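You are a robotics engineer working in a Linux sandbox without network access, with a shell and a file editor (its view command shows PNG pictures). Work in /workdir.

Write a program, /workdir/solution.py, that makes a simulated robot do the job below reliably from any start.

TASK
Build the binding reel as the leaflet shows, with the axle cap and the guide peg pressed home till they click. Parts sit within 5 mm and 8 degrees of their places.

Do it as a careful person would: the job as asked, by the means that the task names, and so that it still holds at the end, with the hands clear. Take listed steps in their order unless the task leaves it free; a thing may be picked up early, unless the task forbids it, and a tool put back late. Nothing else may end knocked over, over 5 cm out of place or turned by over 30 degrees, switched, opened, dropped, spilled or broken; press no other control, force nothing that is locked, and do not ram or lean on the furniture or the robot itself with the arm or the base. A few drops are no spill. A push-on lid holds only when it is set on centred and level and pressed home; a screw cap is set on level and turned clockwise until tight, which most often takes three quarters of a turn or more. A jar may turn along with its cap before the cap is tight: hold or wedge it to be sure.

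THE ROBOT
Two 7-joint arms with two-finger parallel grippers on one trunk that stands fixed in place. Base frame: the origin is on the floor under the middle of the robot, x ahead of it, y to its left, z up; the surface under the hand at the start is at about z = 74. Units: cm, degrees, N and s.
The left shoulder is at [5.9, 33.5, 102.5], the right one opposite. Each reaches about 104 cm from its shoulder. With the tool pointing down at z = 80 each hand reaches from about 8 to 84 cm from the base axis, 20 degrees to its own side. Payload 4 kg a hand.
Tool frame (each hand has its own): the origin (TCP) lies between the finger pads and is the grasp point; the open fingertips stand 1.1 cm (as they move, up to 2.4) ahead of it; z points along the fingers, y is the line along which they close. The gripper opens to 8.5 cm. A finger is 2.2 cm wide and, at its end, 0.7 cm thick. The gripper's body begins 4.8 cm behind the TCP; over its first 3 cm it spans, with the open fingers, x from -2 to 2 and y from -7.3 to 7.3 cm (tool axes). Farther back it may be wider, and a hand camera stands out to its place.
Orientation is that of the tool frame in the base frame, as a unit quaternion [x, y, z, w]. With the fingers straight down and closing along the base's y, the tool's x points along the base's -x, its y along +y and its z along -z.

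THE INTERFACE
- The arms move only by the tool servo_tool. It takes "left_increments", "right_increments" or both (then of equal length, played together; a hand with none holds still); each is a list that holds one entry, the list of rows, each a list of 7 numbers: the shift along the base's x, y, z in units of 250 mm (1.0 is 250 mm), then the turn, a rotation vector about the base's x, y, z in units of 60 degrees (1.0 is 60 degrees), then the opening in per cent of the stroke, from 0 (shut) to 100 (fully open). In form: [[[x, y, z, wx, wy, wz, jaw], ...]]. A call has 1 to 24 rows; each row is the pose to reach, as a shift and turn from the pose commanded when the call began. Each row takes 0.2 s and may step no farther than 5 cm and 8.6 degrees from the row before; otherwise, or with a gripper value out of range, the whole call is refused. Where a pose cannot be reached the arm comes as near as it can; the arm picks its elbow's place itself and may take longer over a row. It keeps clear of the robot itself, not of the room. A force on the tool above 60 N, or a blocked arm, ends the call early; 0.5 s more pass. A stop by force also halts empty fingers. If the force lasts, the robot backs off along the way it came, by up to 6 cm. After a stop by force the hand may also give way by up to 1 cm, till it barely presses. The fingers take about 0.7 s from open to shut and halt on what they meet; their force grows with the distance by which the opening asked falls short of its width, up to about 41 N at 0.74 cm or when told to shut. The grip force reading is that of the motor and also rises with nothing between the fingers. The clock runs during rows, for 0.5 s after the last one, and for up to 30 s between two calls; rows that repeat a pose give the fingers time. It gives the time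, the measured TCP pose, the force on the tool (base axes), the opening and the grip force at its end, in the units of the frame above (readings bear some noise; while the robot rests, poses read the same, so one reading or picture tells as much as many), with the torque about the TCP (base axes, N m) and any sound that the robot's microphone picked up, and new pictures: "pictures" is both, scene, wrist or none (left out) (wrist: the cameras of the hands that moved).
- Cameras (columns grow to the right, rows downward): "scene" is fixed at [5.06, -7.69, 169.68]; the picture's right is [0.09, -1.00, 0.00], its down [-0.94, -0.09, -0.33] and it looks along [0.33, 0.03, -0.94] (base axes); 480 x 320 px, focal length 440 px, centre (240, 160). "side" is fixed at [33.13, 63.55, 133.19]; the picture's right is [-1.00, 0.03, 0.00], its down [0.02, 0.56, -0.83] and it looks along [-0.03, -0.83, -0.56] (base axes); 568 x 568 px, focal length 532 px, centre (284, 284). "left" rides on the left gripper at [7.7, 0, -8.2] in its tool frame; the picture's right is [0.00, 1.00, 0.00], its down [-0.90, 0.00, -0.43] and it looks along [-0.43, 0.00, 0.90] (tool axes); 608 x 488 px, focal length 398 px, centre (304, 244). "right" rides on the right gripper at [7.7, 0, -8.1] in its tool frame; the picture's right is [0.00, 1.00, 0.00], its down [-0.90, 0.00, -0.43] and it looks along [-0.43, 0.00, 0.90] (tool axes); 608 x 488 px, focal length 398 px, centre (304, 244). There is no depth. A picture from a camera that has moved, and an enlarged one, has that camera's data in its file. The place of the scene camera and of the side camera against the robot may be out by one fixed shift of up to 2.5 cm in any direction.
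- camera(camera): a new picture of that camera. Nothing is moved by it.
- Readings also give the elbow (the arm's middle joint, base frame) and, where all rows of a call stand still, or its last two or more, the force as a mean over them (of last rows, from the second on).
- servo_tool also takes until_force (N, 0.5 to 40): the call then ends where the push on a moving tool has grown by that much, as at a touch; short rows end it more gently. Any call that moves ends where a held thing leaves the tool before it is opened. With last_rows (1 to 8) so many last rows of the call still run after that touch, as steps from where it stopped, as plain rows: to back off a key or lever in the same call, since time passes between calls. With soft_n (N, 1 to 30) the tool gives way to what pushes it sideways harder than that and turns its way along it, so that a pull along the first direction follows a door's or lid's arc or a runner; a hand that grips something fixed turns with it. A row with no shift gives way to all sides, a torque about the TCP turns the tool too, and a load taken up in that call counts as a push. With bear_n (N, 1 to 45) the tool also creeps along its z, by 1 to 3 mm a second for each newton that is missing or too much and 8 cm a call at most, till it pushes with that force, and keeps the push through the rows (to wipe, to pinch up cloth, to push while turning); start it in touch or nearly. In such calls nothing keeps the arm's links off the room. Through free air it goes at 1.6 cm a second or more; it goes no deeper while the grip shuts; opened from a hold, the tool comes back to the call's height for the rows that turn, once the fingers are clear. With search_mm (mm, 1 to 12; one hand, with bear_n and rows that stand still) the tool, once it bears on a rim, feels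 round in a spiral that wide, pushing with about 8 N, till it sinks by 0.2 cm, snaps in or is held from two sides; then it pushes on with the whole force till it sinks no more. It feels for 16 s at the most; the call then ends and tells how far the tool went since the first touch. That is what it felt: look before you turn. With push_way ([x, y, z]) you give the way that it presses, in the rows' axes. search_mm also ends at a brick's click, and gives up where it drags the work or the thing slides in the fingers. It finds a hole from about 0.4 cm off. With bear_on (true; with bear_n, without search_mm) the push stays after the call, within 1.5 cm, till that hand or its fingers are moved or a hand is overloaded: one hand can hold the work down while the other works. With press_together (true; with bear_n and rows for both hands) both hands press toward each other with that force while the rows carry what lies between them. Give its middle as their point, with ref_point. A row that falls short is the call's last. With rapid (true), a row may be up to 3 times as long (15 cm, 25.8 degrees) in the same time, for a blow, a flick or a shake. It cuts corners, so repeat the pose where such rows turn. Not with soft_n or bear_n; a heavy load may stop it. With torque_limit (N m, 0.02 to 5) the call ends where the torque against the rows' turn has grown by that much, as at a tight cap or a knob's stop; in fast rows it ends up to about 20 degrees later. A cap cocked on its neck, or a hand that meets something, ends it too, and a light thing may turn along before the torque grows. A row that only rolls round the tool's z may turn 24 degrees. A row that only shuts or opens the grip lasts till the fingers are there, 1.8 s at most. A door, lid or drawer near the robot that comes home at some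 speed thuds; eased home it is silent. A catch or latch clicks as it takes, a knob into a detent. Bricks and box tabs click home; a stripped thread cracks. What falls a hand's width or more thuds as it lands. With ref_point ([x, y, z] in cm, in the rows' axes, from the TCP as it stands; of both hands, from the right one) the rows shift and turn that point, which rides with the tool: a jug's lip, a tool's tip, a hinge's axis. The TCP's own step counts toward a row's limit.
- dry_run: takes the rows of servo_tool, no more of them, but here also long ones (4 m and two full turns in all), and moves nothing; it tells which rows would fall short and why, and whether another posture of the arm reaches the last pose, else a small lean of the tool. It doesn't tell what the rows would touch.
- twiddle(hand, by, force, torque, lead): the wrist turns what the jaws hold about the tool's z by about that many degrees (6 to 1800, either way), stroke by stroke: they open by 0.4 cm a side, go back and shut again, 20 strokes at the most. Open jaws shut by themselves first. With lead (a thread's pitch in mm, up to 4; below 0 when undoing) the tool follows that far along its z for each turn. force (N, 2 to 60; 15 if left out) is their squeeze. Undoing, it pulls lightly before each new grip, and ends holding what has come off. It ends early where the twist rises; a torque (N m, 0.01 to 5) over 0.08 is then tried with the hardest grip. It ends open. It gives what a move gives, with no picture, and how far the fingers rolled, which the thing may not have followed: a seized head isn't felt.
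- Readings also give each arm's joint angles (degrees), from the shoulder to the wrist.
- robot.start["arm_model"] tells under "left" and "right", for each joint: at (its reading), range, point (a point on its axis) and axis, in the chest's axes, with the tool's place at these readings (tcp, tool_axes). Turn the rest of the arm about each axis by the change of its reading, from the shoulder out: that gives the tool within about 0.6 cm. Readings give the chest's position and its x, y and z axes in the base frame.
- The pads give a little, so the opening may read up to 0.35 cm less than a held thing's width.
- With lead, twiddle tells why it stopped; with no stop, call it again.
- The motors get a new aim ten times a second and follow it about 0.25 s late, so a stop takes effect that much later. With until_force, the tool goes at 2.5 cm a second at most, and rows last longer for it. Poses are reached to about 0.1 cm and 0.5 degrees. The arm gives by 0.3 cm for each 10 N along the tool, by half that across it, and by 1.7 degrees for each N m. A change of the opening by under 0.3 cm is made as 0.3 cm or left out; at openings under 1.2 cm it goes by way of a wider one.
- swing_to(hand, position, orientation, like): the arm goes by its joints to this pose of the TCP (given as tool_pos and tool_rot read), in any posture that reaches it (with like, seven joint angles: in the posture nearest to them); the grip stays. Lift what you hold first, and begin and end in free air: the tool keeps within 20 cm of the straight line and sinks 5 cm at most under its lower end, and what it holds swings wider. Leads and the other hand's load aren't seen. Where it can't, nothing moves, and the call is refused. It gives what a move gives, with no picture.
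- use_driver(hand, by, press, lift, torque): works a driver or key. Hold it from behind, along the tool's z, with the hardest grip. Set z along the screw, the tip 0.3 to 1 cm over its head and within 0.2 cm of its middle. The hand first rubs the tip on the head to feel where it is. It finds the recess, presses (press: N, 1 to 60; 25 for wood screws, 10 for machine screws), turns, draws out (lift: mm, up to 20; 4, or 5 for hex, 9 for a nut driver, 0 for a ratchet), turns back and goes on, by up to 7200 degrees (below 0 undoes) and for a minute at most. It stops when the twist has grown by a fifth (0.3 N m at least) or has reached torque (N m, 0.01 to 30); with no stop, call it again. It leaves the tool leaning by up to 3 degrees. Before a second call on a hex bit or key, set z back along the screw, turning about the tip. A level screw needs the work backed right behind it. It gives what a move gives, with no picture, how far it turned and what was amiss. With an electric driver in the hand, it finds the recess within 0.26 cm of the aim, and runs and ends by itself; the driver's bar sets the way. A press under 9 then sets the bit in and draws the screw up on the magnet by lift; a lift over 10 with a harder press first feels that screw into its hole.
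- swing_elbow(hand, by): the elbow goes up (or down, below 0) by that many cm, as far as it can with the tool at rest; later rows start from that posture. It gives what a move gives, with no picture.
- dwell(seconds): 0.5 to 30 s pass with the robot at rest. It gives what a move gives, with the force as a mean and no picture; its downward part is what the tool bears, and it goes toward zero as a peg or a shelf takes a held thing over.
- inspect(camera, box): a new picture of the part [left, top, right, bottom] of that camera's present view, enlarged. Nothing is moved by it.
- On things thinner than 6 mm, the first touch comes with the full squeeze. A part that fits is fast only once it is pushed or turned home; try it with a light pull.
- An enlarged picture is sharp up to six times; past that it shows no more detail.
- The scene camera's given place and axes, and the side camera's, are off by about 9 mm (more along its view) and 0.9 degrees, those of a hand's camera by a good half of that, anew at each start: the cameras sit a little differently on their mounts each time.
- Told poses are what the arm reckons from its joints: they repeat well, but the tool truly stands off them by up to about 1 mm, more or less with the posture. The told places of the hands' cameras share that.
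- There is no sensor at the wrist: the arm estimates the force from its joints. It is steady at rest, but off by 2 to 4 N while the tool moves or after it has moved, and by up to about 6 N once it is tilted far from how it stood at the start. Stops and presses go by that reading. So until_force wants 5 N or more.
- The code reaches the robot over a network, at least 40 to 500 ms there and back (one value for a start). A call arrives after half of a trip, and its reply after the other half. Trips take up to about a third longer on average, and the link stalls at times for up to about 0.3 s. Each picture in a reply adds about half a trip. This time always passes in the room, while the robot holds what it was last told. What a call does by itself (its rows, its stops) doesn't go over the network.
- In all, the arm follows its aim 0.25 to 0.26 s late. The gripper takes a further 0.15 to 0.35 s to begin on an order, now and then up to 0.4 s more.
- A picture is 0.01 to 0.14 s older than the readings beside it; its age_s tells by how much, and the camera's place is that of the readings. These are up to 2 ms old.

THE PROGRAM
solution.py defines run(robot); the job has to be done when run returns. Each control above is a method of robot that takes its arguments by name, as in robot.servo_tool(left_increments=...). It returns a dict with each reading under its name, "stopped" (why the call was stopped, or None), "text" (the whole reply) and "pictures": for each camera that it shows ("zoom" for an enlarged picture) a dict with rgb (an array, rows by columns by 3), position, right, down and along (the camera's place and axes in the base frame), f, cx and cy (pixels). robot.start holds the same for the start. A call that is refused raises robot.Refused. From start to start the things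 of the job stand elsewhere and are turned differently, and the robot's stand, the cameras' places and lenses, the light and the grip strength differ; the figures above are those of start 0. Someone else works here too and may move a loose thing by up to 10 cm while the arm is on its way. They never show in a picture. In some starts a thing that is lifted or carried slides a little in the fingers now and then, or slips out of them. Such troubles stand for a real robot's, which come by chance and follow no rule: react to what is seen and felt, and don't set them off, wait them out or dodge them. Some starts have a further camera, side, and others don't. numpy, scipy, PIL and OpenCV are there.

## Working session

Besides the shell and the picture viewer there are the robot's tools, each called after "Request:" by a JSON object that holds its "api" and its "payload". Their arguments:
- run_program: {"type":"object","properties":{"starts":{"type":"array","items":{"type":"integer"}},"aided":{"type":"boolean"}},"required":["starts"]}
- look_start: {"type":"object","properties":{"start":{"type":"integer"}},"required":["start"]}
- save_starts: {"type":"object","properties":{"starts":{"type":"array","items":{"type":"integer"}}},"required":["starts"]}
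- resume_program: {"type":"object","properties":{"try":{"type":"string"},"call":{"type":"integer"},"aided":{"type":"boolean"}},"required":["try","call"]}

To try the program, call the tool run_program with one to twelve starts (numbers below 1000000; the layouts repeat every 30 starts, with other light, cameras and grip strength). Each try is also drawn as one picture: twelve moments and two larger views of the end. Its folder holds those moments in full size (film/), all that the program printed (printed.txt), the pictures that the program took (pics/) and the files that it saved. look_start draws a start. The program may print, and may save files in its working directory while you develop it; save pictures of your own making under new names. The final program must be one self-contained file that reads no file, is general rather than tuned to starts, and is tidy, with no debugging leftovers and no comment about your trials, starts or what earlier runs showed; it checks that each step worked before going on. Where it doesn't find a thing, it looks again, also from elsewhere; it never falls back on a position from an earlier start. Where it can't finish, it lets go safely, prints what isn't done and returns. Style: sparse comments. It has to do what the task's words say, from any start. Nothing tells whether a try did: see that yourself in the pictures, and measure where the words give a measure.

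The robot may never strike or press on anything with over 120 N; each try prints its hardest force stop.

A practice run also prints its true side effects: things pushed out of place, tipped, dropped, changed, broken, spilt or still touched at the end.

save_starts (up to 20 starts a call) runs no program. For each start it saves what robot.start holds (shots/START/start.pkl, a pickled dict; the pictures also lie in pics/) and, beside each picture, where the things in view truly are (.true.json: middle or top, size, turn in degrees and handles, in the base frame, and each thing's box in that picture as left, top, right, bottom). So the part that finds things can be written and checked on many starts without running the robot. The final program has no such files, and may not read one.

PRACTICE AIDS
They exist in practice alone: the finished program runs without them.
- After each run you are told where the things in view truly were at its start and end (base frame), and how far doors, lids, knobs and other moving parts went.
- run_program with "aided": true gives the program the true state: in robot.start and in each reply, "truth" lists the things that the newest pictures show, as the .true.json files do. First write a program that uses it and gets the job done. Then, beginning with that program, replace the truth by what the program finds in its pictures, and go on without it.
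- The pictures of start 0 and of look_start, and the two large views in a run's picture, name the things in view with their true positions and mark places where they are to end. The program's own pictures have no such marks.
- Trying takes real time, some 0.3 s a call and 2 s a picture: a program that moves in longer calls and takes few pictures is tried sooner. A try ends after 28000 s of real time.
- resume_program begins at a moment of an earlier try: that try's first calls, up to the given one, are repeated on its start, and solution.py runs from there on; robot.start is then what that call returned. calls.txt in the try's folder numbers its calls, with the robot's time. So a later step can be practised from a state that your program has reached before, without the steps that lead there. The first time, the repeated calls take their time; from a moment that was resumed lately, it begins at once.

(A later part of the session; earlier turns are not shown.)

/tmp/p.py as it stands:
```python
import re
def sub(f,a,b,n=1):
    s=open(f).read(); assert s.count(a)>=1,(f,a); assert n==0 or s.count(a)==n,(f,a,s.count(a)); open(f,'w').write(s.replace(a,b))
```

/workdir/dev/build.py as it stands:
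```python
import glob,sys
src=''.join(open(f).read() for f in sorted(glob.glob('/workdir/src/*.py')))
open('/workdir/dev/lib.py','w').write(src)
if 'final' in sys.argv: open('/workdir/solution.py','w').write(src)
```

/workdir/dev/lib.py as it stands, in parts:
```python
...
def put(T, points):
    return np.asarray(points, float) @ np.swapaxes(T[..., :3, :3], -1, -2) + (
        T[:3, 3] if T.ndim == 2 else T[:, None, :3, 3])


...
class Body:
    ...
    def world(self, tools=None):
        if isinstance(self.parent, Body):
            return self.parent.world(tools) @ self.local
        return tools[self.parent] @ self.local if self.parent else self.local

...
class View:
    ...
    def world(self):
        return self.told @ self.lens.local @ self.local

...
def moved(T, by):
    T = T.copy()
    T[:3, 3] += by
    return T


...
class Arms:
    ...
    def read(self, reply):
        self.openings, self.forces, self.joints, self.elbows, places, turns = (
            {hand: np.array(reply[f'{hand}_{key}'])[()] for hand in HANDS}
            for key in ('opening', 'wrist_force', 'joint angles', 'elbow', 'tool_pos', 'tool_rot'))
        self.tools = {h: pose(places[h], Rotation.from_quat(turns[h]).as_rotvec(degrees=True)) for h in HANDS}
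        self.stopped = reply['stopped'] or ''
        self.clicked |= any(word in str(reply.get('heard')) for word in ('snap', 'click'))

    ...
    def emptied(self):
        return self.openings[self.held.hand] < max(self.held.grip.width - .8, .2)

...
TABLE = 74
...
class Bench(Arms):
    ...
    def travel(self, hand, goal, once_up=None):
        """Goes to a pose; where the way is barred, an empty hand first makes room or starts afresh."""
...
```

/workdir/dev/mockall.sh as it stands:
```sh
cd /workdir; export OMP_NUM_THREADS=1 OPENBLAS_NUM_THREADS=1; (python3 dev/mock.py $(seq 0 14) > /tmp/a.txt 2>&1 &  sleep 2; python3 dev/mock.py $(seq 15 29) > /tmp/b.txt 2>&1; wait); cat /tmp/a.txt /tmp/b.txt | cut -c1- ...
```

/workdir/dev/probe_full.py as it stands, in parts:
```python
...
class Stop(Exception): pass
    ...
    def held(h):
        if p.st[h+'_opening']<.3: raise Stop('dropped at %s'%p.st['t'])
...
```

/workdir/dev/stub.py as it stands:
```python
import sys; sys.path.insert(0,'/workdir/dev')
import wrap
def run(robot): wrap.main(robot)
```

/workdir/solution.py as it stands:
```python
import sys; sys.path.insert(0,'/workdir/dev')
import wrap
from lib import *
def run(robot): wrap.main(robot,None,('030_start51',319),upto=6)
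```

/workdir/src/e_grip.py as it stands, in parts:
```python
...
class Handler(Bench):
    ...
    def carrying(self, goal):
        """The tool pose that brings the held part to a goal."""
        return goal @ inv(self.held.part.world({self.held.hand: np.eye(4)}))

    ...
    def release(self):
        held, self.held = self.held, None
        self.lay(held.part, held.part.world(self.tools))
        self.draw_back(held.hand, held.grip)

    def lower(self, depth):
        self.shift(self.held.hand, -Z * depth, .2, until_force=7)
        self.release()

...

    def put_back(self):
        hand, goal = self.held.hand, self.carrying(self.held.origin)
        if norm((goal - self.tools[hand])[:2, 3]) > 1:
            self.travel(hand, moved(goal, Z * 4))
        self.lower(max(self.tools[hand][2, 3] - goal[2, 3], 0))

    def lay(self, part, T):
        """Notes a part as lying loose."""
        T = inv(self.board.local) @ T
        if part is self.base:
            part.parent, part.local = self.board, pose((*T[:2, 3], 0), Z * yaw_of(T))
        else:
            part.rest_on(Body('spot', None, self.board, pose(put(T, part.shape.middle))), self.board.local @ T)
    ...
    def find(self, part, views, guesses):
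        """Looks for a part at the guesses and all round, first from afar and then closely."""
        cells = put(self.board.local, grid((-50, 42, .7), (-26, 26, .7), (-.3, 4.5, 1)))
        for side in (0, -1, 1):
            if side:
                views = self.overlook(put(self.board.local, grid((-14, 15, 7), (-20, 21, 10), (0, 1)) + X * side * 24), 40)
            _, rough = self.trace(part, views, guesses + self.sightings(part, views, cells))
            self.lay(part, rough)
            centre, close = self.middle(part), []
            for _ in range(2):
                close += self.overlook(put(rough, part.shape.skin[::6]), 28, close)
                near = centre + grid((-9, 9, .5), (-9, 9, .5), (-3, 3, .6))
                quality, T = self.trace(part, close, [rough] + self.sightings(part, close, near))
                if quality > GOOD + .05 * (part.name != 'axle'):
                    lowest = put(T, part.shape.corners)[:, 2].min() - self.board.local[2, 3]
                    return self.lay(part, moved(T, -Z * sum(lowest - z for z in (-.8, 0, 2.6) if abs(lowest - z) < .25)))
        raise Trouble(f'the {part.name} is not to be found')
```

```bash
cd /workdir; python3 - <<'E'
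exec(open('/tmp/p.py').read())
sub('src/e_grip.py','''    def put_back(self):
        hand, goal = self.held.hand, self.carrying(self.held.origin)
        if norm((goal - self.tools[hand])[:2, 3]) > 1:
            self.travel(hand, moved(goal, Z * 4))
        self.lower(max(self.tools[hand][2, 3] - goal[2, 3], 0))
''','''    def put_back(self):
        """Sets the held part down where it was taken; with no way there, right below the hand."""
        hand, part, goal = self.held.hand, self.held.part, self.carrying(self.held.origin)
        if norm((goal - self.tools[hand])[:2, 3]) > 1:
            try:
                self.travel(hand, moved(goal, Z * 4))
            except Trouble:
                if self.emptied():
                    return self.release()
                return self.lower(max(put(part.world(self.tools), part.shape.corners)[:, 2].min() - TABLE, 0))
        self.lower(max(self.tools[hand][2, 3] - goal[2, 3], 0))
''')
sub('src/e_grip.py','''for z in (-.8, 0, 2.6) if abs(lowest - z) < .25)))''','''for z in (-.8, 0, 2.6) if -.25 < lowest - z < .4)))''')
E
python3 dev/build.py; bash dev/mockall.sh
```

```text
The reel is built.
The reel is built.
The reel is built.
The reel is built.
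The reel is built.
The reel is built.
The reel is built.
The reel is built.
The reel is built.
The reel is built.
The reel is built.
The reel is built.
The reel is built.
The reel is built.
The reel is built.
The reel is built.
The reel is built.
The reel is built.
The reel is built.
The reel is built.
The reel is built.
The reel is built.
The reel is built.
The reel is built.
The reel is built.
The reel is built.
The reel is built.
The reel is built.
The reel is built.
The reel is built.
     30 axle plan(right c0.0 w2.1)
      1 base plan(left c0.0 w4.2)
      1 base plan(right c0.0 w4.2)
     30 cap plan(left c0.5 w2.4)
     60 disc plan(left c0.0 w0.6)
     30 peg plan(left c0.0 w1.8)
     30 roll plan(left c0.0 w5.5)
     60 upright plan(right c0.0 w5.0)
/tmp/mock0.txt:8 /tmp/mock1.txt:8 /tmp/mock2.txt:8 /tmp/mock3.txt:8 /tmp/mock4.txt:8 /tmp/mock5.txt:8 /tmp/mock6.txt:8 /tmp/mock7.txt:8 /tmp/mock8.txt:8 /tmp/mock9.txt:8 
```

View /workdir/start0/pics/000_scene.png

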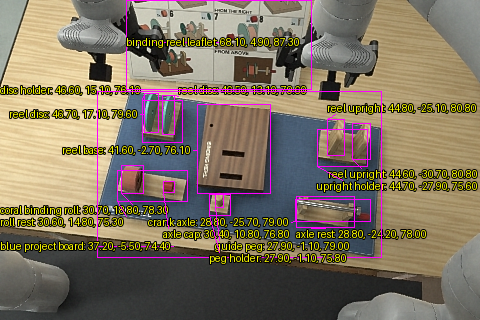

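```bash
cd /workdir; cp dev/stub.py solution.py; python3 dev/build.py; ls runs/030_start50
```

```text
calls.txt
film
film.png
fits
pics
printed.txt
solution.py
trace.txt
```

Request:
{"api": "run_program", "payload": {"starts": [50,53,54,55,56,57,58,59,60,76]}}

```text
start 50: the program ran to its end; ended at 704 s after 537 calls; force stops 0; side effects: none; picture: runs/033_start50/film.png
truly, at the start (base frame, cm): reel base middle [57.6, 0.7, 76.1], turned -92.0 degrees; reel upright middle [60.4, -17.6, 80.8], turned -92.0 degrees; reel upright middle [60.2, -23.2, 80.8], turned -92.0 degrees; crank axle middle [44.4, -18.4, 79.0], turned -91.0 degrees; reel disc middle [61.9, 24.5, 79.6], turned 1.0 degrees; reel disc middle [61.7, 20.5, 79.6], turned 0.0 degrees; coral binding roll middle [45.9, 26.1, 78.3], turned 62.0 degrees; axle cap middle [45.6, 18.1, 76.8], turned 167.0 degrees; guide peg middle [43.2, 6.1, 79.0], turned -92.0 degrees; axle rest middle [44.4, -16.9, 78.0], turned -92.0 degrees; upright holder middle [60.3, -20.4, 75.6], turned -92.0 degrees; roll rest middle [45.8, 22.1, 75.3], turned -92.0 degrees; blue project board middle [52.6, 1.8, 74.4], turned -92.0 degrees; disc holder middle [61.8, 22.5, 76.1], turned -92.0 degrees; peg holder middle [43.2, 6.1, 75.8], turned -92.0 degrees; binding reel leaflet middle [84.0, -2.7, 87.3], turned -91.0 degrees
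truly, at the end (base frame, cm): reel base middle [57.6, 1.6, 76.1], turned -92.0 degrees; reel upright middle [57.5, -0.4, 81.0], turned -92.0 degrees; reel upright middle [57.3, -5.8, 81.0], turned -92.0 degrees; crank axle middle [57.5, -2.0, 82.7], turned 3.0 degrees; reel disc middle [57.7, 4.3, 84.5], turned 0.0 degrees; reel disc middle [57.6, 0.5, 84.5], turned 178.0 degrees; coral binding roll middle [57.6, 2.4, 84.5], turned 178.0 degrees; axle cap middle [57.8, 5.9, 84.5], turned 164.0 degrees; guide peg middle [51.9, 6.3, 79.6], turned -62.0 degrees; axle rest middle [44.4, -16.9, 78.0], turned -92.0 degrees; roll rest middle [45.7, 22.1, 75.3], turned -92.0 degrees; upright holder middle [60.3, -20.4, 75.6], turned -92.0 degrees; disc holder middle [61.8, 22.6, 76.1], turned -92.0 degrees; peg holder middle [43.2, 6.1, 75.8], turned -92.0 degrees; blue project board middle [52.6, 1.8, 74.4], turned -92.0 degrees
The reel is built.
calls 537 t 704 real 1444 cpu 63 done 8

start 53: the program ran to its end; ended at 492 s after 456 calls; force stops 0; side effects: none; picture: runs/033_start53/film.png
truly, at the start (base frame, cm): reel base middle [46.7, -0.4, 76.1], turned -88.0 degrees; reel upright middle [50.9, -18.4, 80.8], turned -88.0 degrees; reel upright middle [51.1, -24.0, 80.8], turned -88.0 degrees; crank axle middle [35.0, -20.3, 79.0], turned -87.0 degrees; reel disc middle [49.3, 23.7, 79.6], turned 5.0 degrees; reel disc middle [49.4, 19.7, 79.6], turned 4.0 degrees; coral binding roll middle [33.3, 24.1, 78.3], turned 66.0 degrees; axle cap middle [33.6, 16.1, 76.8], turned 171.0 degrees; guide peg middle [32.0, 4.1, 79.0], turned -88.0 degrees; upright holder middle [51.0, -21.2, 75.6], turned -88.0 degrees; axle rest middle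 [34.9, -18.8, 78.0], turned -88.0 degrees; blue project board middle [41.7, 0.4, 74.4], turned -88.0 degrees; disc holder middle [49.4, 21.7, 76.1], turned -88.0 degrees; roll rest middle [33.4, 20.1, 75.3], turned -88.0 degrees; binding reel leaflet middle [73.1, 8.6, 87.3], turned -80.0 degrees; peg holder middle [32.0, 4.1, 75.8], turned -88.0 degrees
truly, at the end (base frame, cm): reel base middle [46.7, -0.4, 76.1], turned -88.0 degrees; reel upright middle [46.8, -2.4, 81.0], turned -88.0 degrees; reel upright middle [47.0, -7.7, 81.0], turned -88.0 degrees; crank axle middle [46.9, -4.0, 82.7], turned 173.0 degrees; reel disc middle [46.6, 2.3, 84.5], turned -178.0 degrees; reel disc middle [46.7, -1.5, 84.5], turned -178.0 degrees; coral binding roll middle [46.7, 0.4, 84.5], turned -178.0 degrees; axle cap middle [46.5, 4.0, 84.5], turned 167.0 degrees; guide peg middle [40.7, 3.9, 79.6], turned -88.0 degrees; disc holder middle [49.4, 21.7, 76.1], turned -88.0 degrees; upright holder middle [51.0, -21.2, 75.6], turned -88.0 degrees; axle rest middle [34.9, -18.9, 78.0], turned -88.0 degrees; roll rest middle [33.4, 20.1, 75.3], turned -88.0 degrees; binding reel leaflet middle [73.1, 8.6, 87.3], turned -80.0 degrees; peg holder middle [32.0, 4.1, 75.8], turned -88.0 degrees; blue project board middle [41.7, 0.4, 74.4], turned -88.0 degrees
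The reel is built.
calls 456 t 492 real 1044 cpu 58 done 8

start 54: the program ran to its end; ended at 677 s after 473 calls; force stops 0; side effects: none; picture: runs/033_start54/film.png
truly, at the start (base frame, cm): reel base middle [54.0, -5.4, 76.1], turned -90.0 degrees; reel upright middle [54.3, -22.3, 80.8], turned -92.0 degrees; reel upright middle [54.2, -27.9, 80.8], turned -92.0 degrees; crank axle middle [38.3, -23.1, 79.0], turned -89.0 degrees; reel disc middle [55.7, 19.9, 79.6], turned -1.0 degrees; reel disc middle [55.5, 15.9, 79.6], turned -1.0 degrees; coral binding roll middle [39.7, 21.4, 78.3], turned 52.0 degrees; axle cap middle [39.4, 13.4, 76.8], turned 167.0 degrees; guide peg middle [37.1, 1.4, 79.0], turned -92.0 degrees; upright holder middle [54.2, -25.1, 75.6], turned -92.0 degrees; axle rest middle [38.3, -21.6, 78.0], turned -92.0 degrees; blue project board middle [46.4, -2.9, 74.4], turned -92.0 degrees; roll rest middle [39.6, 17.4, 75.3], turned -92.0 degrees; disc holder middle [55.6, 17.9, 76.1], turned -92.0 degrees; peg holder middle [37.1, 1.4, 75.8], turned -92.0 degrees; binding reel leaflet middle [78.9, -2.3, 87.3], turned -103.0 degrees
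truly, at the end (base frame, cm): reel base middle [54.0, -5.4, 76.1], turned -90.0 degrees; reel upright middle [54.0, -7.4, 81.0], turned -90.0 degrees; reel upright middle [54.0, -12.7, 81.0], turned -90.0 degrees; crank axle middle [53.9, -9.0, 82.7], turned 7.0 degrees; reel disc middle [54.0, -2.7, 84.5], turned 179.0 degrees; reel disc middle [54.0, -6.5, 84.5], turned -180.0 degrees; coral binding roll middle [54.0, -4.6, 84.5], turned 179.0 degrees; axle cap middle [54.0, -1.0, 84.5], turned 161.0 degrees; guide peg middle [48.1, -0.9, 79.6], turned -105.0 degrees; upright holder middle [54.2, -25.1, 75.6], turned -92.0 degrees; disc holder middle [55.6, 18.1, 76.1], turned -92.0 degrees; axle rest middle [38.3, -21.6, 78.0], turned -92.0 degrees; roll rest middle [39.5, 17.4, 75.3], turned -92.0 degrees; peg holder middle [37.1, 1.4, 75.8], turned -92.0 degrees; blue project board middle [46.4, -2.8, 74.4], turned -92.0 degrees
The reel is built.
calls 473 t 677 real 1530 cpu 55 done 8

start 55: the program ran to its end; ended at 611 s after 423 calls; force stops 0; side effects: none; picture: runs/033_start55/film.png
truly, at the start (base frame, cm): reel base middle [56.8, -0.9, 76.1], turned -87.0 degrees; reel upright middle [61.4, -18.9, 80.8], turned -87.0 degrees; reel upright middle [61.7, -24.5, 80.8], turned -87.0 degrees; crank axle middle [45.4, -21.1, 79.0], turned -85.0 degrees; reel disc middle [59.0, 23.2, 79.6], turned 6.0 degrees; reel disc middle [59.2, 19.2, 79.6], turned 5.0 degrees; coral binding roll middle [43.0, 23.3, 78.3], turned 67.0 degrees; axle cap middle [43.4, 15.3, 76.8], turned 172.0 degrees; guide peg middle [42.1, 3.2, 79.0], turned -87.0 degrees; axle rest middle [45.4, -19.6, 78.0], turned -87.0 degrees; upright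 holder middle [61.5, -21.7, 75.6], turned -87.0 degrees; blue project board middle [51.8, -0.2, 74.4], turned -87.0 degrees; peg holder middle [42.1, 3.2, 75.8], turned -87.0 degrees; roll rest middle [43.2, 19.3, 75.3], turned -87.0 degrees; disc holder middle [59.1, 21.2, 76.1], turned -87.0 degrees; binding reel leaflet middle [83.0, -4.4, 87.3], turned -91.0 degrees
truly, at the end (base frame, cm): reel base middle [56.9, -0.9, 76.1], turned -87.0 degrees; reel upright middle [57.0, -2.9, 81.0], turned -87.0 degrees; reel upright middle [57.3, -8.4, 81.0], turned -87.0 degrees; crank axle middle [57.2, -4.8, 82.7], turned 174.0 degrees; reel disc middle [56.8, 1.8, 84.5], turned 4.0 degrees; reel disc middle [57.0, -2.0, 84.5], turned 3.0 degrees; coral binding roll middle [56.9, -0.1, 84.5], turned -178.0 degrees; axle cap middle [56.8, 3.1, 84.5], turned 6.0 degrees; guide peg middle [50.9, 3.3, 79.6], turned -86.0 degrees; axle rest middle [45.4, -19.6, 78.0], turned -87.0 degrees; disc holder middle [59.1, 21.2, 76.1], turned -87.0 degrees; roll rest middle [43.2, 19.3, 75.3], turned -87.0 degrees; upright holder middle [61.5, -21.7, 75.6], turned -87.0 degrees; peg holder middle [42.1, 3.2, 75.8], turned -87.0 degrees; blue project board middle [51.8, -0.2, 74.4], turned -87.0 degrees
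The reel is built.
calls 423 t 611 real 1090 cpu 55 done 8

start 56: the program ran to its end; ended at 570 s after 448 calls; force stops 0; side effects: none; picture: runs/033_start56/film.png
truly, at the start (base frame, cm): reel base middle [64.0, -7.7, 76.1], turned -96.0 degrees; reel upright middle [65.6, -23.7, 80.8], turned -92.0 degrees; reel upright middle [65.4, -29.3, 80.8], turned -92.0 degrees; crank axle middle [49.6, -24.5, 79.0], turned -89.0 degrees; reel disc middle [66.9, 18.5, 79.6], turned -2.0 degrees; reel disc middle [66.8, 14.5, 79.6], turned -2.0 degrees; coral binding roll middle [50.9, 20.0, 78.3], turned 56.0 degrees; axle cap middle [50.7, 12.0, 76.8], turned 167.0 degrees; guide peg middle [48.3, 0.0, 79.0], turned -92.0 degrees; roll rest middle [50.8, 16.0, 75.3], turned -92.0 degrees; axle rest middle [49.6, -23.0, 78.0], turned -92.0 degrees; disc holder middle [66.8, 16.5, 76.1], turned -92.0 degrees; upright holder middle [65.5, -26.5, 75.6], turned -92.0 degrees; peg holder middle [48.3, 0.0, 75.8], turned -92.0 degrees; blue project board middle [57.7, -4.2, 74.4], turned -92.0 degrees
truly, at the end (base frame, cm): reel base middle [64.0, -7.7, 76.1], turned -96.0 degrees; reel upright middle [63.8, -9.7, 81.0], turned -96.0 degrees; reel upright middle [63.3, -15.2, 81.0], turned -96.0 degrees; crank axle middle [63.7, -11.4, 82.7], turned 14.0 degrees; reel disc middle [64.4, -5.0, 84.5], turned 173.0 degrees; reel disc middle [64.0, -8.8, 84.5], turned 174.0 degrees; coral binding roll middle [64.2, -6.9, 84.5], turned 173.0 degrees; axle cap middle [64.5, -3.5, 84.5], turned 173.0 degrees; guide peg middle [58.7, -2.7, 79.6], turned -47.0 degrees; axle rest middle [49.6, -23.0, 78.0], turned -92.0 degrees; roll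 rest middle [50.8, 16.0, 75.3], turned -92.0 degrees; upright holder middle [65.5, -26.5, 75.6], turned -92.0 degrees; disc holder middle [66.8, 16.6, 76.1], turned -92.0 degrees; peg holder middle [48.3, 0.0, 75.8], turned -92.0 degrees; blue project board middle [57.7, -4.2, 74.4], turned -92.0 degrees
The reel is built.
calls 448 t 570 real 1035 cpu 57 done 8

start 57: the program ran to its end; ended at 546 s after 461 calls; force stops 0; side effects: none; picture: runs/033_start57/film.png
truly, at the start (base frame, cm): reel base middle [48.0, -10.3, 76.1], turned -89.0 degrees; reel upright middle [51.7, -28.5, 80.8], turned -89.0 degrees; reel upright middle [51.8, -34.1, 80.8], turned -89.0 degrees; crank axle middle [35.8, -30.0, 79.0], turned -88.0 degrees; reel disc middle [51.2, 13.7, 79.6], turned 3.0 degrees; reel disc middle [51.3, 9.7, 79.6], turned 3.0 degrees; coral binding roll middle [35.2, 14.5, 78.3], turned 64.0 degrees; axle cap middle [35.3, 6.5, 76.8], turned 169.0 degrees; guide peg middle [33.5, -5.5, 79.0], turned -89.0 degrees; upright holder middle [51.8, -31.3, 75.6], turned -89.0 degrees; axle rest middle [35.7, -28.5, 78.0], turned -89.0 degrees; disc holder middle [51.2, 11.7, 76.1], turned -89.0 degrees; roll rest middle [35.3, 10.5, 75.3], turned -89.0 degrees; blue project board middle [43.0, -9.4, 74.4], turned -89.0 degrees; binding reel leaflet middle [72.2, -6.4, 87.3], turned -89.0 degrees; peg holder middle [33.5, -5.5, 75.8], turned -89.0 degrees
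truly, at the end (base frame, cm): reel base middle [48.0, -10.3, 76.1], turned -89.0 degrees; reel upright middle [48.1, -12.4, 81.0], turned -89.0 degrees; reel upright middle [48.1, -17.9, 81.0], turned -89.0 degrees; crank axle middle [48.1, -14.1, 82.7], turned 124.0 degrees; reel disc middle [48.0, -7.7, 84.5], turned 3.0 degrees; reel disc middle [48.1, -11.5, 84.5], turned 5.0 degrees; coral binding roll middle [48.0, -9.6, 84.5], turned -180.0 degrees; axle cap middle [48.0, -6.1, 84.5], turned 8.0 degrees; guide peg middle [42.1, -5.9, 79.6], turned -89.0 degrees; disc holder middle [51.2, 11.7, 76.1], turned -89.0 degrees; upright holder middle [51.8, -31.3, 75.6], turned -90.0 degrees; axle rest middle [35.7, -28.5, 78.0], turned -90.0 degrees; roll rest middle [35.3, 10.5, 75.3], turned -89.0 degrees; binding reel leaflet middle [72.2, -6.4, 87.3], turned -89.0 degrees; peg holder middle [33.5, -5.5, 75.8], turned -89.0 degrees; blue project board middle [43.0, -9.4, 74.4], turned -89.0 degrees
Trying again: the upright slipped from the fingers
The reel is built.
calls 461 t 546 real 1029 cpu 64 done 8

start 58: the program ran to its end; ended at 522 s after 434 calls; force stops 0; side effects: none; picture: runs/033_start58/film.png
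truly, at the start (base frame, cm): reel base middle [61.3, -10.7, 76.1], turned -91.0 degrees; reel upright middle [64.5, -29.0, 80.8], turned -91.0 degrees; reel upright middle [64.4, -34.6, 80.8], turned -91.0 degrees; crank axle middle [48.5, -30.0, 79.0], turned -90.0 degrees; reel disc middle [65.3, 13.2, 79.6], turned 1.0 degrees; reel disc middle [65.2, 9.2, 79.6], turned 1.0 degrees; coral binding roll middle [49.3, 14.5, 78.3], turned 63.0 degrees; axle cap middle [49.2, 6.5, 76.8], turned 168.0 degrees; guide peg middle [46.9, -5.5, 79.0], turned -91.0 degrees; axle rest middle [48.5, -28.5, 78.0], turned -91.0 degrees; roll rest middle [49.3, 10.5, 75.3], turned -91.0 degrees; disc holder middle [65.3, 11.2, 76.1], turned -91.0 degrees; blue project board middle [56.4, -9.6, 74.4], turned -91.0 degrees; peg holder middle [46.9, -5.5, 75.8], turned -91.0 degrees; upright holder middle [64.4, -31.8, 75.6], turned -91.0 degrees; binding reel leaflet middle [89.7, -2.3, 87.3], turned -103.0 degrees
truly, at the end (base frame, cm): reel base middle [61.4, -10.8, 76.1], turned -91.0 degrees; reel upright middle [61.3, -12.8, 81.0], turned -91.0 degrees; reel upright middle [61.2, -18.3, 81.0], turned -91.0 degrees; crank axle middle [61.3, -14.5, 82.7], turned 77.0 degrees; reel disc middle [61.5, -8.0, 84.5], turned 178.0 degrees; reel disc middle [61.4, -11.8, 84.5], turned 178.0 degrees; coral binding roll middle [61.4, -9.9, 84.5], turned 178.0 degrees; axle cap middle [61.5, -6.6, 84.5], turned 178.0 degrees; guide peg middle [55.7, -6.1, 79.6], turned -107.0 degrees; axle rest middle [48.4, -28.5, 78.0], turned -91.0 degrees; roll rest middle [49.3, 10.5, 75.3], turned -91.0 degrees; upright holder middle [64.4, -31.8, 75.6], turned -91.0 degrees; disc holder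 middle [65.3, 11.2, 76.1], turned -91.0 degrees; peg holder middle [46.9, -5.4, 75.8], turned -91.0 degrees; blue project board middle [56.4, -9.7, 74.4], turned -91.0 degrees
The reel is built.
calls 434 t 522 real 927 cpu 53 done 8

start 59: the program ran to its end; ended at 542 s after 487 calls; force stops 0; side effects: none; picture: runs/033_start59/film.png
truly, at the start (base frame, cm): reel base middle [53.7, 0.9, 76.1], turned -94.0 degrees; reel upright middle [56.2, -22.7, 80.8], turned -89.0 degrees; reel upright middle [56.3, -28.3, 80.8], turned -89.0 degrees; crank axle middle [40.3, -24.2, 79.0], turned -87.0 degrees; reel disc middle [55.6, 19.5, 79.6], turned 10.0 degrees; reel disc middle [55.7, 15.5, 79.6], turned 10.0 degrees; coral binding roll middle [39.6, 20.3, 78.3], turned 62.0 degrees; axle cap middle [39.7, 12.3, 76.8], turned 169.0 degrees; guide peg middle [37.9, 0.3, 79.0], turned -89.0 degrees; upright holder middle [56.3, -25.5, 75.6], turned -89.0 degrees; axle rest middle [40.2, -22.7, 78.0], turned -89.0 degrees; blue project board middle [47.5, -3.6, 74.4], turned -89.0 degrees; disc holder middle [55.7, 17.5, 76.1], turned -89.0 degrees; roll rest middle [39.7, 16.3, 75.3], turned -89.0 degrees; peg holder middle [37.9, 0.3, 75.8], turned -89.0 degrees; binding reel leaflet middle [76.0, 7.7, 87.3], turned -89.0 degrees
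truly, at the end (base frame, cm): reel base middle [53.7, 0.9, 76.1], turned -94.0 degrees; reel upright middle [53.6, -1.1, 81.0], turned -94.0 degrees; reel upright middle [53.2, -6.6, 81.0], turned -94.0 degrees; crank axle middle [53.8, -3.0, 82.7], turned 176.0 degrees; reel disc middle [54.0, 3.6, 84.5], turned 173.0 degrees; reel disc middle [53.7, -0.2, 84.5], turned 175.0 degrees; coral binding roll middle [53.8, 1.7, 84.5], turned 176.0 degrees; axle cap middle [54.1, 5.0, 84.5], turned -2.0 degrees; guide peg middle [48.2, 5.7, 79.6], turned -69.0 degrees; disc holder middle [55.7, 17.5, 76.1], turned -89.0 degrees; upright holder middle [56.2, -25.4, 75.6], turned -89.0 degrees; axle rest middle [40.2, -22.7, 78.0], turned -89.0 degrees; roll rest middle [39.7, 16.3, 75.3], turned -89.0 degrees; binding reel leaflet middle [76.0, 7.7, 87.3], turned -89.0 degrees; peg holder middle [37.9, 0.2, 75.8], turned -89.0 degrees; blue project board middle [47.5, -3.6, 74.4], turned -89.0 degrees
The reel is built.
calls 487 t 542 real 992 cpu 61 done 8

start 60: the program ran to its end; ended at 545 s after 480 calls; force stops 0; side effects: none; picture: runs/033_start60/film.png
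truly, at the start (base frame, cm): reel base middle [41.6, -2.7, 76.1], turned -179.0 degrees; reel upright middle [44.8, -25.1, 80.8], turned -93.0 degrees; reel upright middle [44.6, -30.7, 80.8], turned -93.0 degrees; crank axle middle [28.8, -25.7, 79.0], turned -90.0 degrees; reel disc middle [46.7, 17.1, 79.6], turned 7.0 degrees; reel disc middle [46.5, 13.1, 79.6], turned 7.0 degrees; coral binding roll middle [30.7, 18.8, 78.3], turned 65.0 degrees; axle cap middle [30.4, 10.8, 76.8], turned 166.0 degrees; guide peg middle [27.9, -1.1, 79.0], turned -93.0 degrees; disc holder middle [46.6, 15.1, 76.1], turned -93.0 degrees; upright holder middle [44.7, -27.9, 75.6], turned -93.0 degrees; axle rest middle [28.8, -24.2, 78.0], turned -93.0 degrees; blue project board middle [37.2, -5.5, 74.4], turned -93.0 degrees; binding reel leaflet middle [68.1, 4.9, 87.3], turned -87.0 degrees; roll rest middle [30.6, 14.8, 75.3], turned -93.0 degrees; peg holder middle [27.9, -1.1, 75.8], turned -93.0 degrees
truly, at the end (base frame, cm): reel base middle [42.2, -6.8, 76.1], turned -92.0 degrees; reel upright middle [42.1, -8.8, 81.0], turned -92.0 degrees; reel upright middle [41.9, -14.3, 81.0], turned -92.0 degrees; crank axle middle [42.0, -10.6, 82.7], turned 128.0 degrees; reel disc middle [42.3, -4.1, 84.5], turned 170.0 degrees; reel disc middle [42.2, -7.9, 84.5], turned 173.0 degrees; coral binding roll middle [42.2, -6.0, 84.5], turned 177.0 degrees; axle cap middle [42.4, -2.7, 84.5], turned 176.0 degrees; guide peg middle [36.6, -2.1, 79.6], turned -92.0 degrees; disc holder middle [46.6, 15.1, 76.1], turned -92.0 degrees; upright holder middle [44.7, -27.9, 75.6], turned -93.0 degrees; binding reel leaflet middle [68.1, 4.9, 87.3], turned -87.0 degrees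; roll rest middle [30.6, 14.8, 75.3], turned -93.0 degrees; axle rest middle [28.8, -24.2, 78.0], turned -93.0 degrees; peg holder middle [27.9, -1.1, 75.8], turned -93.0 degrees; blue project board middle [37.2, -5.5, 74.4], turned -93.0 degrees
Trying again: the upright has slid in the fingers
The reel is built.
calls 480 t 545 real 966 cpu 63 done 8

start 76: the program ran to its end; ended at 601 s after 452 calls; force stops 0; side effects: none; picture: runs/033_start76/film.png
truly, at the start (base frame, cm): reel base middle [54.0, -5.3, 76.1], turned 101.0 degrees; reel upright middle [55.6, -26.9, 80.8], turned -90.0 degrees; reel upright middle [55.7, -32.5, 80.8], turned -90.0 degrees; crank axle middle [39.6, -28.3, 79.0], turned -87.0 degrees; reel disc middle [55.5, 15.3, 79.6], turned 6.0 degrees; reel disc middle [55.5, 11.3, 79.6], turned 6.0 degrees; coral binding roll middle [39.5, 16.2, 78.3], turned 59.0 degrees; axle cap middle [39.6, 8.2, 76.8], turned 169.0 degrees; guide peg middle [37.6, -3.8, 79.0], turned -90.0 degrees; disc holder middle [55.5, 13.3, 76.1], turned -90.0 degrees; roll rest middle [39.5, 12.2, 75.3], turned -90.0 degrees; axle rest middle [39.6, -26.8, 78.0], turned -90.0 degrees; peg holder middle [37.6, -3.8, 75.8], turned -90.0 degrees; blue project board middle [47.1, -7.7, 74.4], turned -90.0 degrees; upright holder middle [55.6, -29.7, 75.6], turned -90.0 degrees
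truly, at the end (base frame, cm): reel base middle [52.2, -8.7, 76.1], turned -89.0 degrees; reel upright middle [52.2, -10.7, 81.0], turned -89.0 degrees; reel upright middle [52.3, -16.2, 81.0], turned -89.0 degrees; crank axle middle [52.3, -12.5, 82.7], turned 97.0 degrees; reel disc middle [52.2, -5.9, 84.5], turned 1.0 degrees; reel disc middle [52.2, -9.8, 84.5], turned 179.0 degrees; coral binding roll middle [52.2, -7.8, 84.5], turned -180.0 degrees; axle cap middle [52.2, -4.6, 84.5], turned 2.0 degrees; guide peg middle [46.4, -4.3, 79.6], turned -89.0 degrees; disc holder middle [55.5, 13.3, 76.1], turned -90.0 degrees; upright holder middle [55.7, -29.7, 75.6], turned -90.0 degrees; axle rest middle [39.7, -26.8, 78.0], turned -90.0 degrees; roll rest middle [39.6, 12.2, 75.3], turned -90.0 degrees; peg holder middle [37.6, -3.8, 75.8], turned -90.0 degrees; blue project board middle [47.1, -7.7, 74.4], turned -90.0 degrees
The reel is built.
calls 452 t 601 real 1114 cpu 58 done 8
```

```bash
cd /workdir; cat dev/tr.sh; awk '/mount axle/{f=1} /mount disc/{f=0} f' runs/033_start50/trace.txt | grep -v "fit#" | cut -c1-190 | head -70
```

```text
#!/bin/bash
# tr.sh run start-pattern [n] : trace without repeated fits
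f=$(ls -d /workdir/runs/$1*|head -1)/trace.txt
sed -n "/${2:-mount}/,\$p" $f | grep -v -e " dry: " -e " settle " | awk '{ if ($3 ~ /^fit#/) {last=$0; next} if (last!="") print last; last=""; print }' | sed 's/  */ /g; s/ cpu[0-9.]*//' | cut -c1-${4:-170} | head -${3:-60}
 124  172.6  mount axle
 124  172.6   fetch axle
 124  172.6    plan axle P[12.2 -7.5  6.1] lean180 cam0 . (0 6.47 14.75) -> plan(right c0.0 w2.1) cpu0.7
 124  172.6    take axle plan(right c0.0 w2.1)
 129  185.4     travel right P[28.7 -6.2 15.6] lean17 cam-2 j [ 10  27  18 103 -26  63 -72] elbow y -32 10s cpu0.1
 130  185.4     refit axle rest . -> True cpu0.2
 132  190.4       servo {'until_force': 9} r [ 25.19 -12.41   7.12] F[ 0. -0.  1.]
 133  191.4       settle 1 ['[ 1 -7  5]/0.4']
 134  192.7       jaw right 0.80 -> 2.05
 134  192.7   insert axle
 134  192.7    watch axle
 139  203.0    refit base . 0.10 -> True cpu0.2
 139  203.0    carry P[11.2  5.1  9.7] lean180 cam0
 142  205.5     grip_is_good -> True cpu0.2
 143  208.7     travel right P[25.5  5.1 10.7] lean15 cam-0 j [ 11  39  16  92 -31  54 -72] elbow y -30 6s cpu0.2
 143  208.7    watch axle
 145  208.7    measure axle 0.10 -> (14.77 0.33 0.57) cpu0.3
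 145  208.7    align axle 12.95
 148  214.5       settle 3 ['[-3  5  0]/0.3']
 150  214.5     measure axle -> (12.95 0.09 0.19) cpu0.2
 153  218.4       settle 3 ['[-4  0  1]/0.3']
 155  218.4     measure axle -> (12.92 0.17 0.32) cpu0.2
 159  223.4       settle 4 ['[-3  4  3]/0.3']
 161  223.4     measure axle -> (12.89 0.24 0.14) cpu0.2
 162  225.4       settle 1 ['[ 1 -8 -2]/0.1']
 164  225.4     measure axle -> (13.01 0.09 0.04) cpu0.3
 164  225.4    advance axle 11.40
 165  228.8       servo {'until_force': 8} r [21.6  -0.03 10.78] F[ 2.  1. -2.]
 166  230.1       servo {'until_force': 8} r [21.35 -0.06 10.77] F[ 1.  2. -2.]
 168  230.1     measure axle 0.50 -> (11.47 0.18 0.26) cpu0.2
 168  230.1    advance -> 11.47 cpu0.3
 168  230.1    align axle 7.50
 169  233.1       settle 1 ['[3 1 1]/0.1']
 171  233.1     measure axle -> (7.51 0.26 1.18) cpu0.3
 173  236.1       settle 2 ['[ 2 -3 -2]/0.4']
 175  236.1     measure axle -> (7.54 0.24 0.49) cpu0.3
 182  244.0       settle 7 ['[0 7 1]/0.3']
 184  244.0     measure axle -> (7.42 0.21 0.52) cpu0.3
 189  250.2       settle 5 ['[-3 -4  2]/0.2']
 191  250.2     measure axle -> (7.54 0.25 0.72) cpu0.3
 191  250.2    advance axle 5.80
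 192  253.8       servo {'until_force': 8} r [16.52  0.06 10.82] F[ 6.  0. -1.]
 193  255.2       servo {'until_force': 8} r [15.62  0.04 10.85] F[ 4. -0. -3.]
 195  255.2     measure axle 0.50 -> (7.21 0.21 0.80) cpu1.1
 195  255.2    advance -> 7.21 cpu1.1
 196  258.1    watch axle
 196  258.1    align axle 7.50
 199  262.6       settle 3 ['[-2 -4 -2]/0.1']
 201  262.6     measure axle -> (7.13 0.25 0.89) cpu0.3
 209  271.6       settle 8 ['[-2  3 -2]/0.1']
 211  271.6     measure axle -> (7.37 0.19 0.44) cpu0.3
 213  274.8       settle 2 ['[-3  0 -1]/0.5']
 215  274.8     measure axle -> (7.54 0.55 1.75) cpu0.3
 219  279.9       settle 4 ['[4 0 0]/0.2']
 221  279.9     measure axle -> (7.50 0.17 0.41) cpu0.2
 221  279.9    advance axle 5.80
 222  283.5       servo {'until_force': 8} r [16.12 -0.05 10.76] F[ 3. -2. -2.]
 223  284.7       servo {'until_force': 8} r [15.75 -0.13 10.74] F[ 3.  0. -2.]
 225  284.7     measure axle 0.50 -> (5.83 0.17 0.43) cpu0.3
 225  284.7    advance -> 5.83 cpu0.3
 225  284.7    advance axle 0.45
 226  288.2       servo {'until_force': 8} r [14.5  -0.09 10.73] F[ 3.  1. -1.]
 227  291.8       servo {'until_force': 8} r [10.29 -0.06 10.76] F[2. 1. 1.]
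 229  291.8     measure axle 0.50 -> (0.41 0.20 0.65) cpu0.3
 229  291.8    advance -> 0.41 cpu0.3
 229  291.8    release
 231  296.0   secure axle
 233  296.0    measure axle 0.10 -> (0.66 0.17 0.56) cpu0.4
 233  296.0    push_home axle
 233  296.0     reach_for . axle [0.03 1.   0.01] 0.66
```

```bash
cd /workdir; for s in 57 60; do echo == $s; grep -n -B9 -A14 '!!' runs/033_start$s/trace.txt | cut -c1-200 | head -40; done
```

```text
== 57
54-  43   79.8       servo {'until_force': 9} r [18.23  3.51  9.87] F[ 2. -0. -1.]
55-  44   80.6       settle 1 ['[-4  3 -1]/0.1']
56-  45   81.8       jaw right 3.70 -> 5.00
57-  45   81.8   insert upright
58-  45   81.8    watch upright
59-  48   84.4     fit#26 base:1.00/101 | 
60-  48   84.4     fit#27 base:1.00/101 | 
61-  48   84.4    refit base . 0.10 -> True cpu0.1
62-  48   84.4    carry P[3.  5.  4.6] lean180 cam0
63:  50   85.8     !! Trouble the upright slipped from the fingers
64-  50   85.8     travel right P[ 3.   4.9 14. ] lean0 cam180 j [ -6  32 -17  98  11  51  75] elbow y -26 1s cpu0.1
65-  50   85.8  free_hands
66-  51   87.4   release
67-  53   90.5   park left
68-  55   92.8   park -> True cpu0.0
69-  55   92.8   park right
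70-  58   97.4   park -> True cpu0.0
71-  58   97.4  review upright
72-  65  104.1    fit#28 base:0.95/200 | 
73-  65  104.1    fit#29 base:0.95/200 | 
74-  65  104.1   refit base . 0.40 -> True cpu0.2
75-  65  104.1    fit#30 upright:0.75/109 upright:0.66/45 | 
76-  65  104.1    fit#31 upright:0.75/109 upright:0.66/45 | 
77-  65  104.1   refit upright holder . 0.40 -> True cpu0.3
== 60
119-  99  134.6    watch upright
120- 100  134.6     fit#45 base:0.92/46 | 
121- 100  134.6     fit#46 base:0.92/46 | 
122- 100  134.6    refit base . 0.10 -> True cpu0.1
123- 100  134.6    carry P[8.5 5.  4.6] lean180 cam-0
124- 103  136.2      fit#47 upright:0.47/22 | grip[-0.47  0.02  0.06 -1.04  9.84 -0.23]
125- 103  136.2      fit#48 upright:0.49/22 | grip[-0.36  0.02  0.26 -1.06  8.49 -0.25]
126- 103  136.2      fit#49 upright:0.83/17 | 
127- 103  136.2     grip_is_good -> False cpu0.1
128: 103  136.2     !! Trouble the upright has slid in the fingers
129- 103  136.2     travel right P[ 8.5  5.1 14. ] lean0 cam-180 j [-18  26 -29 112  18  46  67] elbow y -34 2s cpu0.2
130- 103  136.2  free_hands
131- 104  138.0   release
132- 106  141.3   park left
133- 108  142.2   park -> True cpu0.0
134- 108  142.2   park right
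135- 111  146.4   park -> True cpu0.0
136- 111  146.4  review upright
137- 118  152.4    fit#50 base:0.89/205 upright:0.91/49 | 
138- 118  152.4    fit#51 base:0.89/205 upright:0.91/49 | 
139- 118  152.4   refit base . 0.40 -> True cpu0.3
140- 118  152.4    fit#52 upright:0.79/129 | uprigh[ 0.16 -0.01  0.    0.    0.    0.02]
141- 118  152.4    fit#53 upright:0.79/129 | uprigh[ 0.16 -0.01  0.    0.    0.    0.03]
142- 118  152.4   refit upright holder . 0.40 -> True cpu0.2
```

```bash
cd /workdir; for d in runs/033_*; do echo "$d: $(awk '/mount axle/{f=1} /mount disc/{f=0} f' $d/trace.txt | grep -E 'measure axle|advance axle|align axle' | sed -E 's/.*measure axle.*-> \(([^)]*)\).*/[\1]/; s/.*advance axle.*/ADV/; s/.*align axle.*/|/' | tr '\n' ' ' | cut -c1-420)"; done; awk '/mount axle/{f=1} /mount disc/{f=0} f' runs/033_start50/trace.txt | grep  "fit#" | cut -c1-220 | head -30
```

```text
runs/033_start50: [14.77 0.33 0.57] | [12.95 0.09 0.19] [12.92 0.17 0.32] [12.89 0.24 0.14] [13.01 0.09 0.04] ADV [11.47 0.18 0.26] | [7.51 0.26 1.18] [7.54 0.24 0.49] [7.42 0.21 0.52] [7.54 0.25 0.72] ADV [7.21 0.21 0.80] | [7.13 0.25 0.89] [7.37 0.19 0.44] [7.54 0.55 1.75] [7.50 0.17 0.41] ADV [5.83 0.17 0.43] ADV [0.41 0.20 0.65] [0.66 0.17 0.56] [0.02 0.03 0.19] 
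runs/033_start53: [14.74 0.08 0.45] | [13.01 0.06 0.26] ADV [11.43 0.02 0.44] | [7.52 0.06 0.70] ADV [6.13 0.16 0.80] ADV [0.41 0.13 0.33] [0.47 0.08 0.35] [0.09 0.08 0.56] 
runs/033_start54: [14.73 0.12 0.31] | [12.95 0.03 0.32] ADV [11.49 0.07 0.18] | [7.44 0.08 0.22] [7.44 0.02 0.23] ADV [5.94 0.03 0.35] ADV [0.19 0.07 0.32] [0.45 0.00 0.19] [0.11 0.05 0.41] 
runs/033_start55: [14.79 0.16 0.46] | [12.98 0.03 0.07] ADV [11.37 0.05 0.11] | [7.52 0.04 0.23] ADV [5.88 0.02 0.18] ADV [0.43 0.05 0.14] [0.39 0.05 0.05] [0.22 0.03 0.24] 
runs/033_start56: [14.81 0.23 0.39] | [12.96 0.09 0.44] [12.93 0.12 0.49] [12.98 0.13 0.34] [12.95 0.17 0.48] ADV [11.48 0.06 0.43] | [7.50 0.19 0.66] [7.55 0.20 0.68] [7.42 0.26 0.91] [7.56 0.26 0.99] ADV [5.96 0.11 0.32] ADV [0.25 0.16 0.69] [0.44 0.07 0.41] [0.12 0.03 0.08] 
runs/033_start57: [14.79 0.09 0.43] | [13.01 0.05 0.43] ADV [11.42 0.04 0.53] | [7.44 0.07 0.23] [7.47 0.04 0.26] ADV [5.77 0.03 0.61] ADV [0.45 0.09 0.76] [0.68 0.07 0.29] [0.11 0.02 0.44] 
runs/033_start58: [14.83 0.11 0.46] | [12.95 0.04 0.54] ADV [11.65 0.05 0.71] | [7.25 0.08 0.60] [7.45 0.02 0.17] ADV [5.77 0.01 0.11] ADV [0.52 0.05 0.22] [0.49 0.05 0.37] [0.13 0.05 0.45] 
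runs/033_start59: [14.79 0.06 0.57] | [12.93 0.10 0.56] [13.01 0.09 0.19] [12.89 0.06 0.20] ADV [11.40 0.05 0.15] | [7.56 0.04 0.32] ADV [5.80 0.06 0.19] ADV [0.51 0.10 0.09] [0.46 0.02 0.26] [0.05 0.06 0.46] 
runs/033_start60: [14.84 0.12 0.56] | [12.92 0.08 0.14] [13.00 0.03 0.35] ADV [11.44 0.02 0.35] | [7.54 0.07 0.15] [7.56 0.21 1.02] [7.47 0.03 0.01] ADV [5.97 0.06 0.24] ADV [0.55 0.13 0.60] [0.30 0.08 0.40] [0.12 0.03 0.17] 
runs/033_start76: [14.67 0.14 0.34] | [12.97 0.11 0.16] [12.97 0.04 0.09] ADV [11.63 0.05 0.10] | [7.23 0.09 0.45] [7.49 0.07 0.08] ADV [5.77 0.11 0.70] ADV [0.52 0.04 0.22] [0.50 0.04 0.27] [0.20 0.06 0.52] 
 130  185.4      fit#50 axle re:0.93/53 axle:0.76/34 | 
 130  185.4      fit#51 axle re:0.93/53 axle:0.76/34 | 
 130  185.4     fit#52 axle:0.78/34 axle re:0.94/53 | 
 139  203.0     fit#53 base:0.97/45 upright:0.98/28 upright:0.93/27 | 
 139  203.0     fit#54 base:0.97/45 upright:0.97/28 upright:0.93/27 | 
 142  205.5      fit#55 axle:0.89/24 | 
 142  205.5      fit#56 axle:0.90/24 | 
 142  205.5      fit#57 axle:0.16/30 | 
 145  208.7     fit#58 base:0.94/22 upright:1.00/2 upright:0.99/31 axle:0.93/70 | base[ 0.01 -0.17  0.    0.    0.    0.12]
 150  214.5      fit#59 base:0.88/25 upright:0.99/18 upright:0.95/29 axle:0.92/69 | 
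 155  218.4      fit#60 base:0.91/25 upright:0.99/18 upright:0.95/29 axle:0.89/70 | 
 161  223.4      fit#61 base:0.90/25 upright:0.99/18 upright:0.96/29 axle:0.94/69 | 
 164  225.4      fit#62 base:0.90/25 upright:0.98/18 upright:0.98/29 axle:0.92/70 | 
 168  230.1      fit#63 base:0.96/29 upright:0.98/28 upright:0.93/25 axle:0.91/66 | 
 171  233.1      fit#64 base:0.89/52 upright:0.98/26 upright:0.98/27 axle:0.84/63 | uprigh[ 0.01  0.01  0.1  -0.09 -1.5   0.05] grip[-0.08  0.01  0.04  0.15  1.23  0.08]
 175  236.1      fit#65 base:0.92/53 upright:0.98/26 upright:0.97/27 axle:0.89/63 | uprigh[ 0.02  0.01  0.12 -0.12 -1.38  0.06]
 184  244.0      fit#66 base:0.86/53 upright:0.98/26 upright:0.97/28 axle:0.88/63 | uprigh[ 0.02  0.   -0.07 -0.01 -1.62  0.13]
 191  250.2      fit#67 base:0.93/53 upright:0.99/26 upright:0.98/27 axle:0.89/64 | 
 195  255.2      fit#68 base:0.77/56 upright:0.95/26 upright:0.98/27 axle:0.88/62 | base[-1.04  0.01  0.    0.    0.    0.14] uprigh[ 0.05  0.01  0.05 -0.04 -2.77 -0.06]
 195  255.2      fit#69 base:0.76/56 upright:0.95/26 upright:0.98/27 axle:0.88/62 | base[-1.06  0.03  0.    0.    0.    0.14] uprigh[ 0.05  0.01  0.05 -0.04 -2.76 -0.08]
 195  255.2      fit#70 base:0.76/56 upright:0.95/26 upright:0.98/27 axle:0.88/62 | base[-1.07  0.03  0.    0.    0.    0.13] uprigh[ 0.05  0.01  0.05 -0.04 -2.75 -0.08]
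 195  255.2      fit#71 base:0.81/56 upright:0.95/26 upright:0.98/27 axle:0.88/62 | base[-1.04  0.02  0.    0.    0.    0.14] uprigh[ 0.04  0.01  0.05 -0.04 -2.81 -0.06]
 201  262.6      fit#72 base:0.90/54 upright:0.98/26 upright:0.98/27 axle:0.86/62 | 
 211  271.6      fit#73 base:0.89/54 upright:0.97/27 upright:0.97/27 axle:0.87/62 | uprigh[ 0.    0.    0.01 -0.06  1.79 -0.  ]
 215  274.8      fit#74 base:0.81/54 upright:1.00/27 upright:0.97/26 axle:0.88/62 | uprigh[ 0.01  0.    0.07 -0.05  1.66  0.04] grip[ 0.03 -0.   -0.12 -0.03 -1.79  0.03]
 221  279.9      fit#75 base:0.81/52 upright:0.99/27 upright:0.95/27 axle:0.92/62 | uprigh[ 0.   -0.01 -0.16  0.07  0.28  0.11]
 225  284.7      fit#76 base:0.88/60 upright:0.99/26 upright:0.96/27 axle:0.89/55 | uprigh[ 0.02 -0.   -0.06  0.03 -1.86  0.03]
 229  291.8      fit#77 base:0.92/80 upright:0.98/27 upright:0.97/34 axle:0.85/49 | uprigh[ 0.03 -0.   -0.04  0.04 -1.74 -0.05]
 233  296.0     fit#78 base:0.96/50 upright:0.99/43 upright:0.95/44 axle:0.86/55 | axle[ 0.55 -0.02 -0.08  1.17 -0.2  -0.15]
 243  314.4     fit#79 base:0.96/76 upright:0.97/35 upright:0.95/29 axle:0.80/63 | 
```

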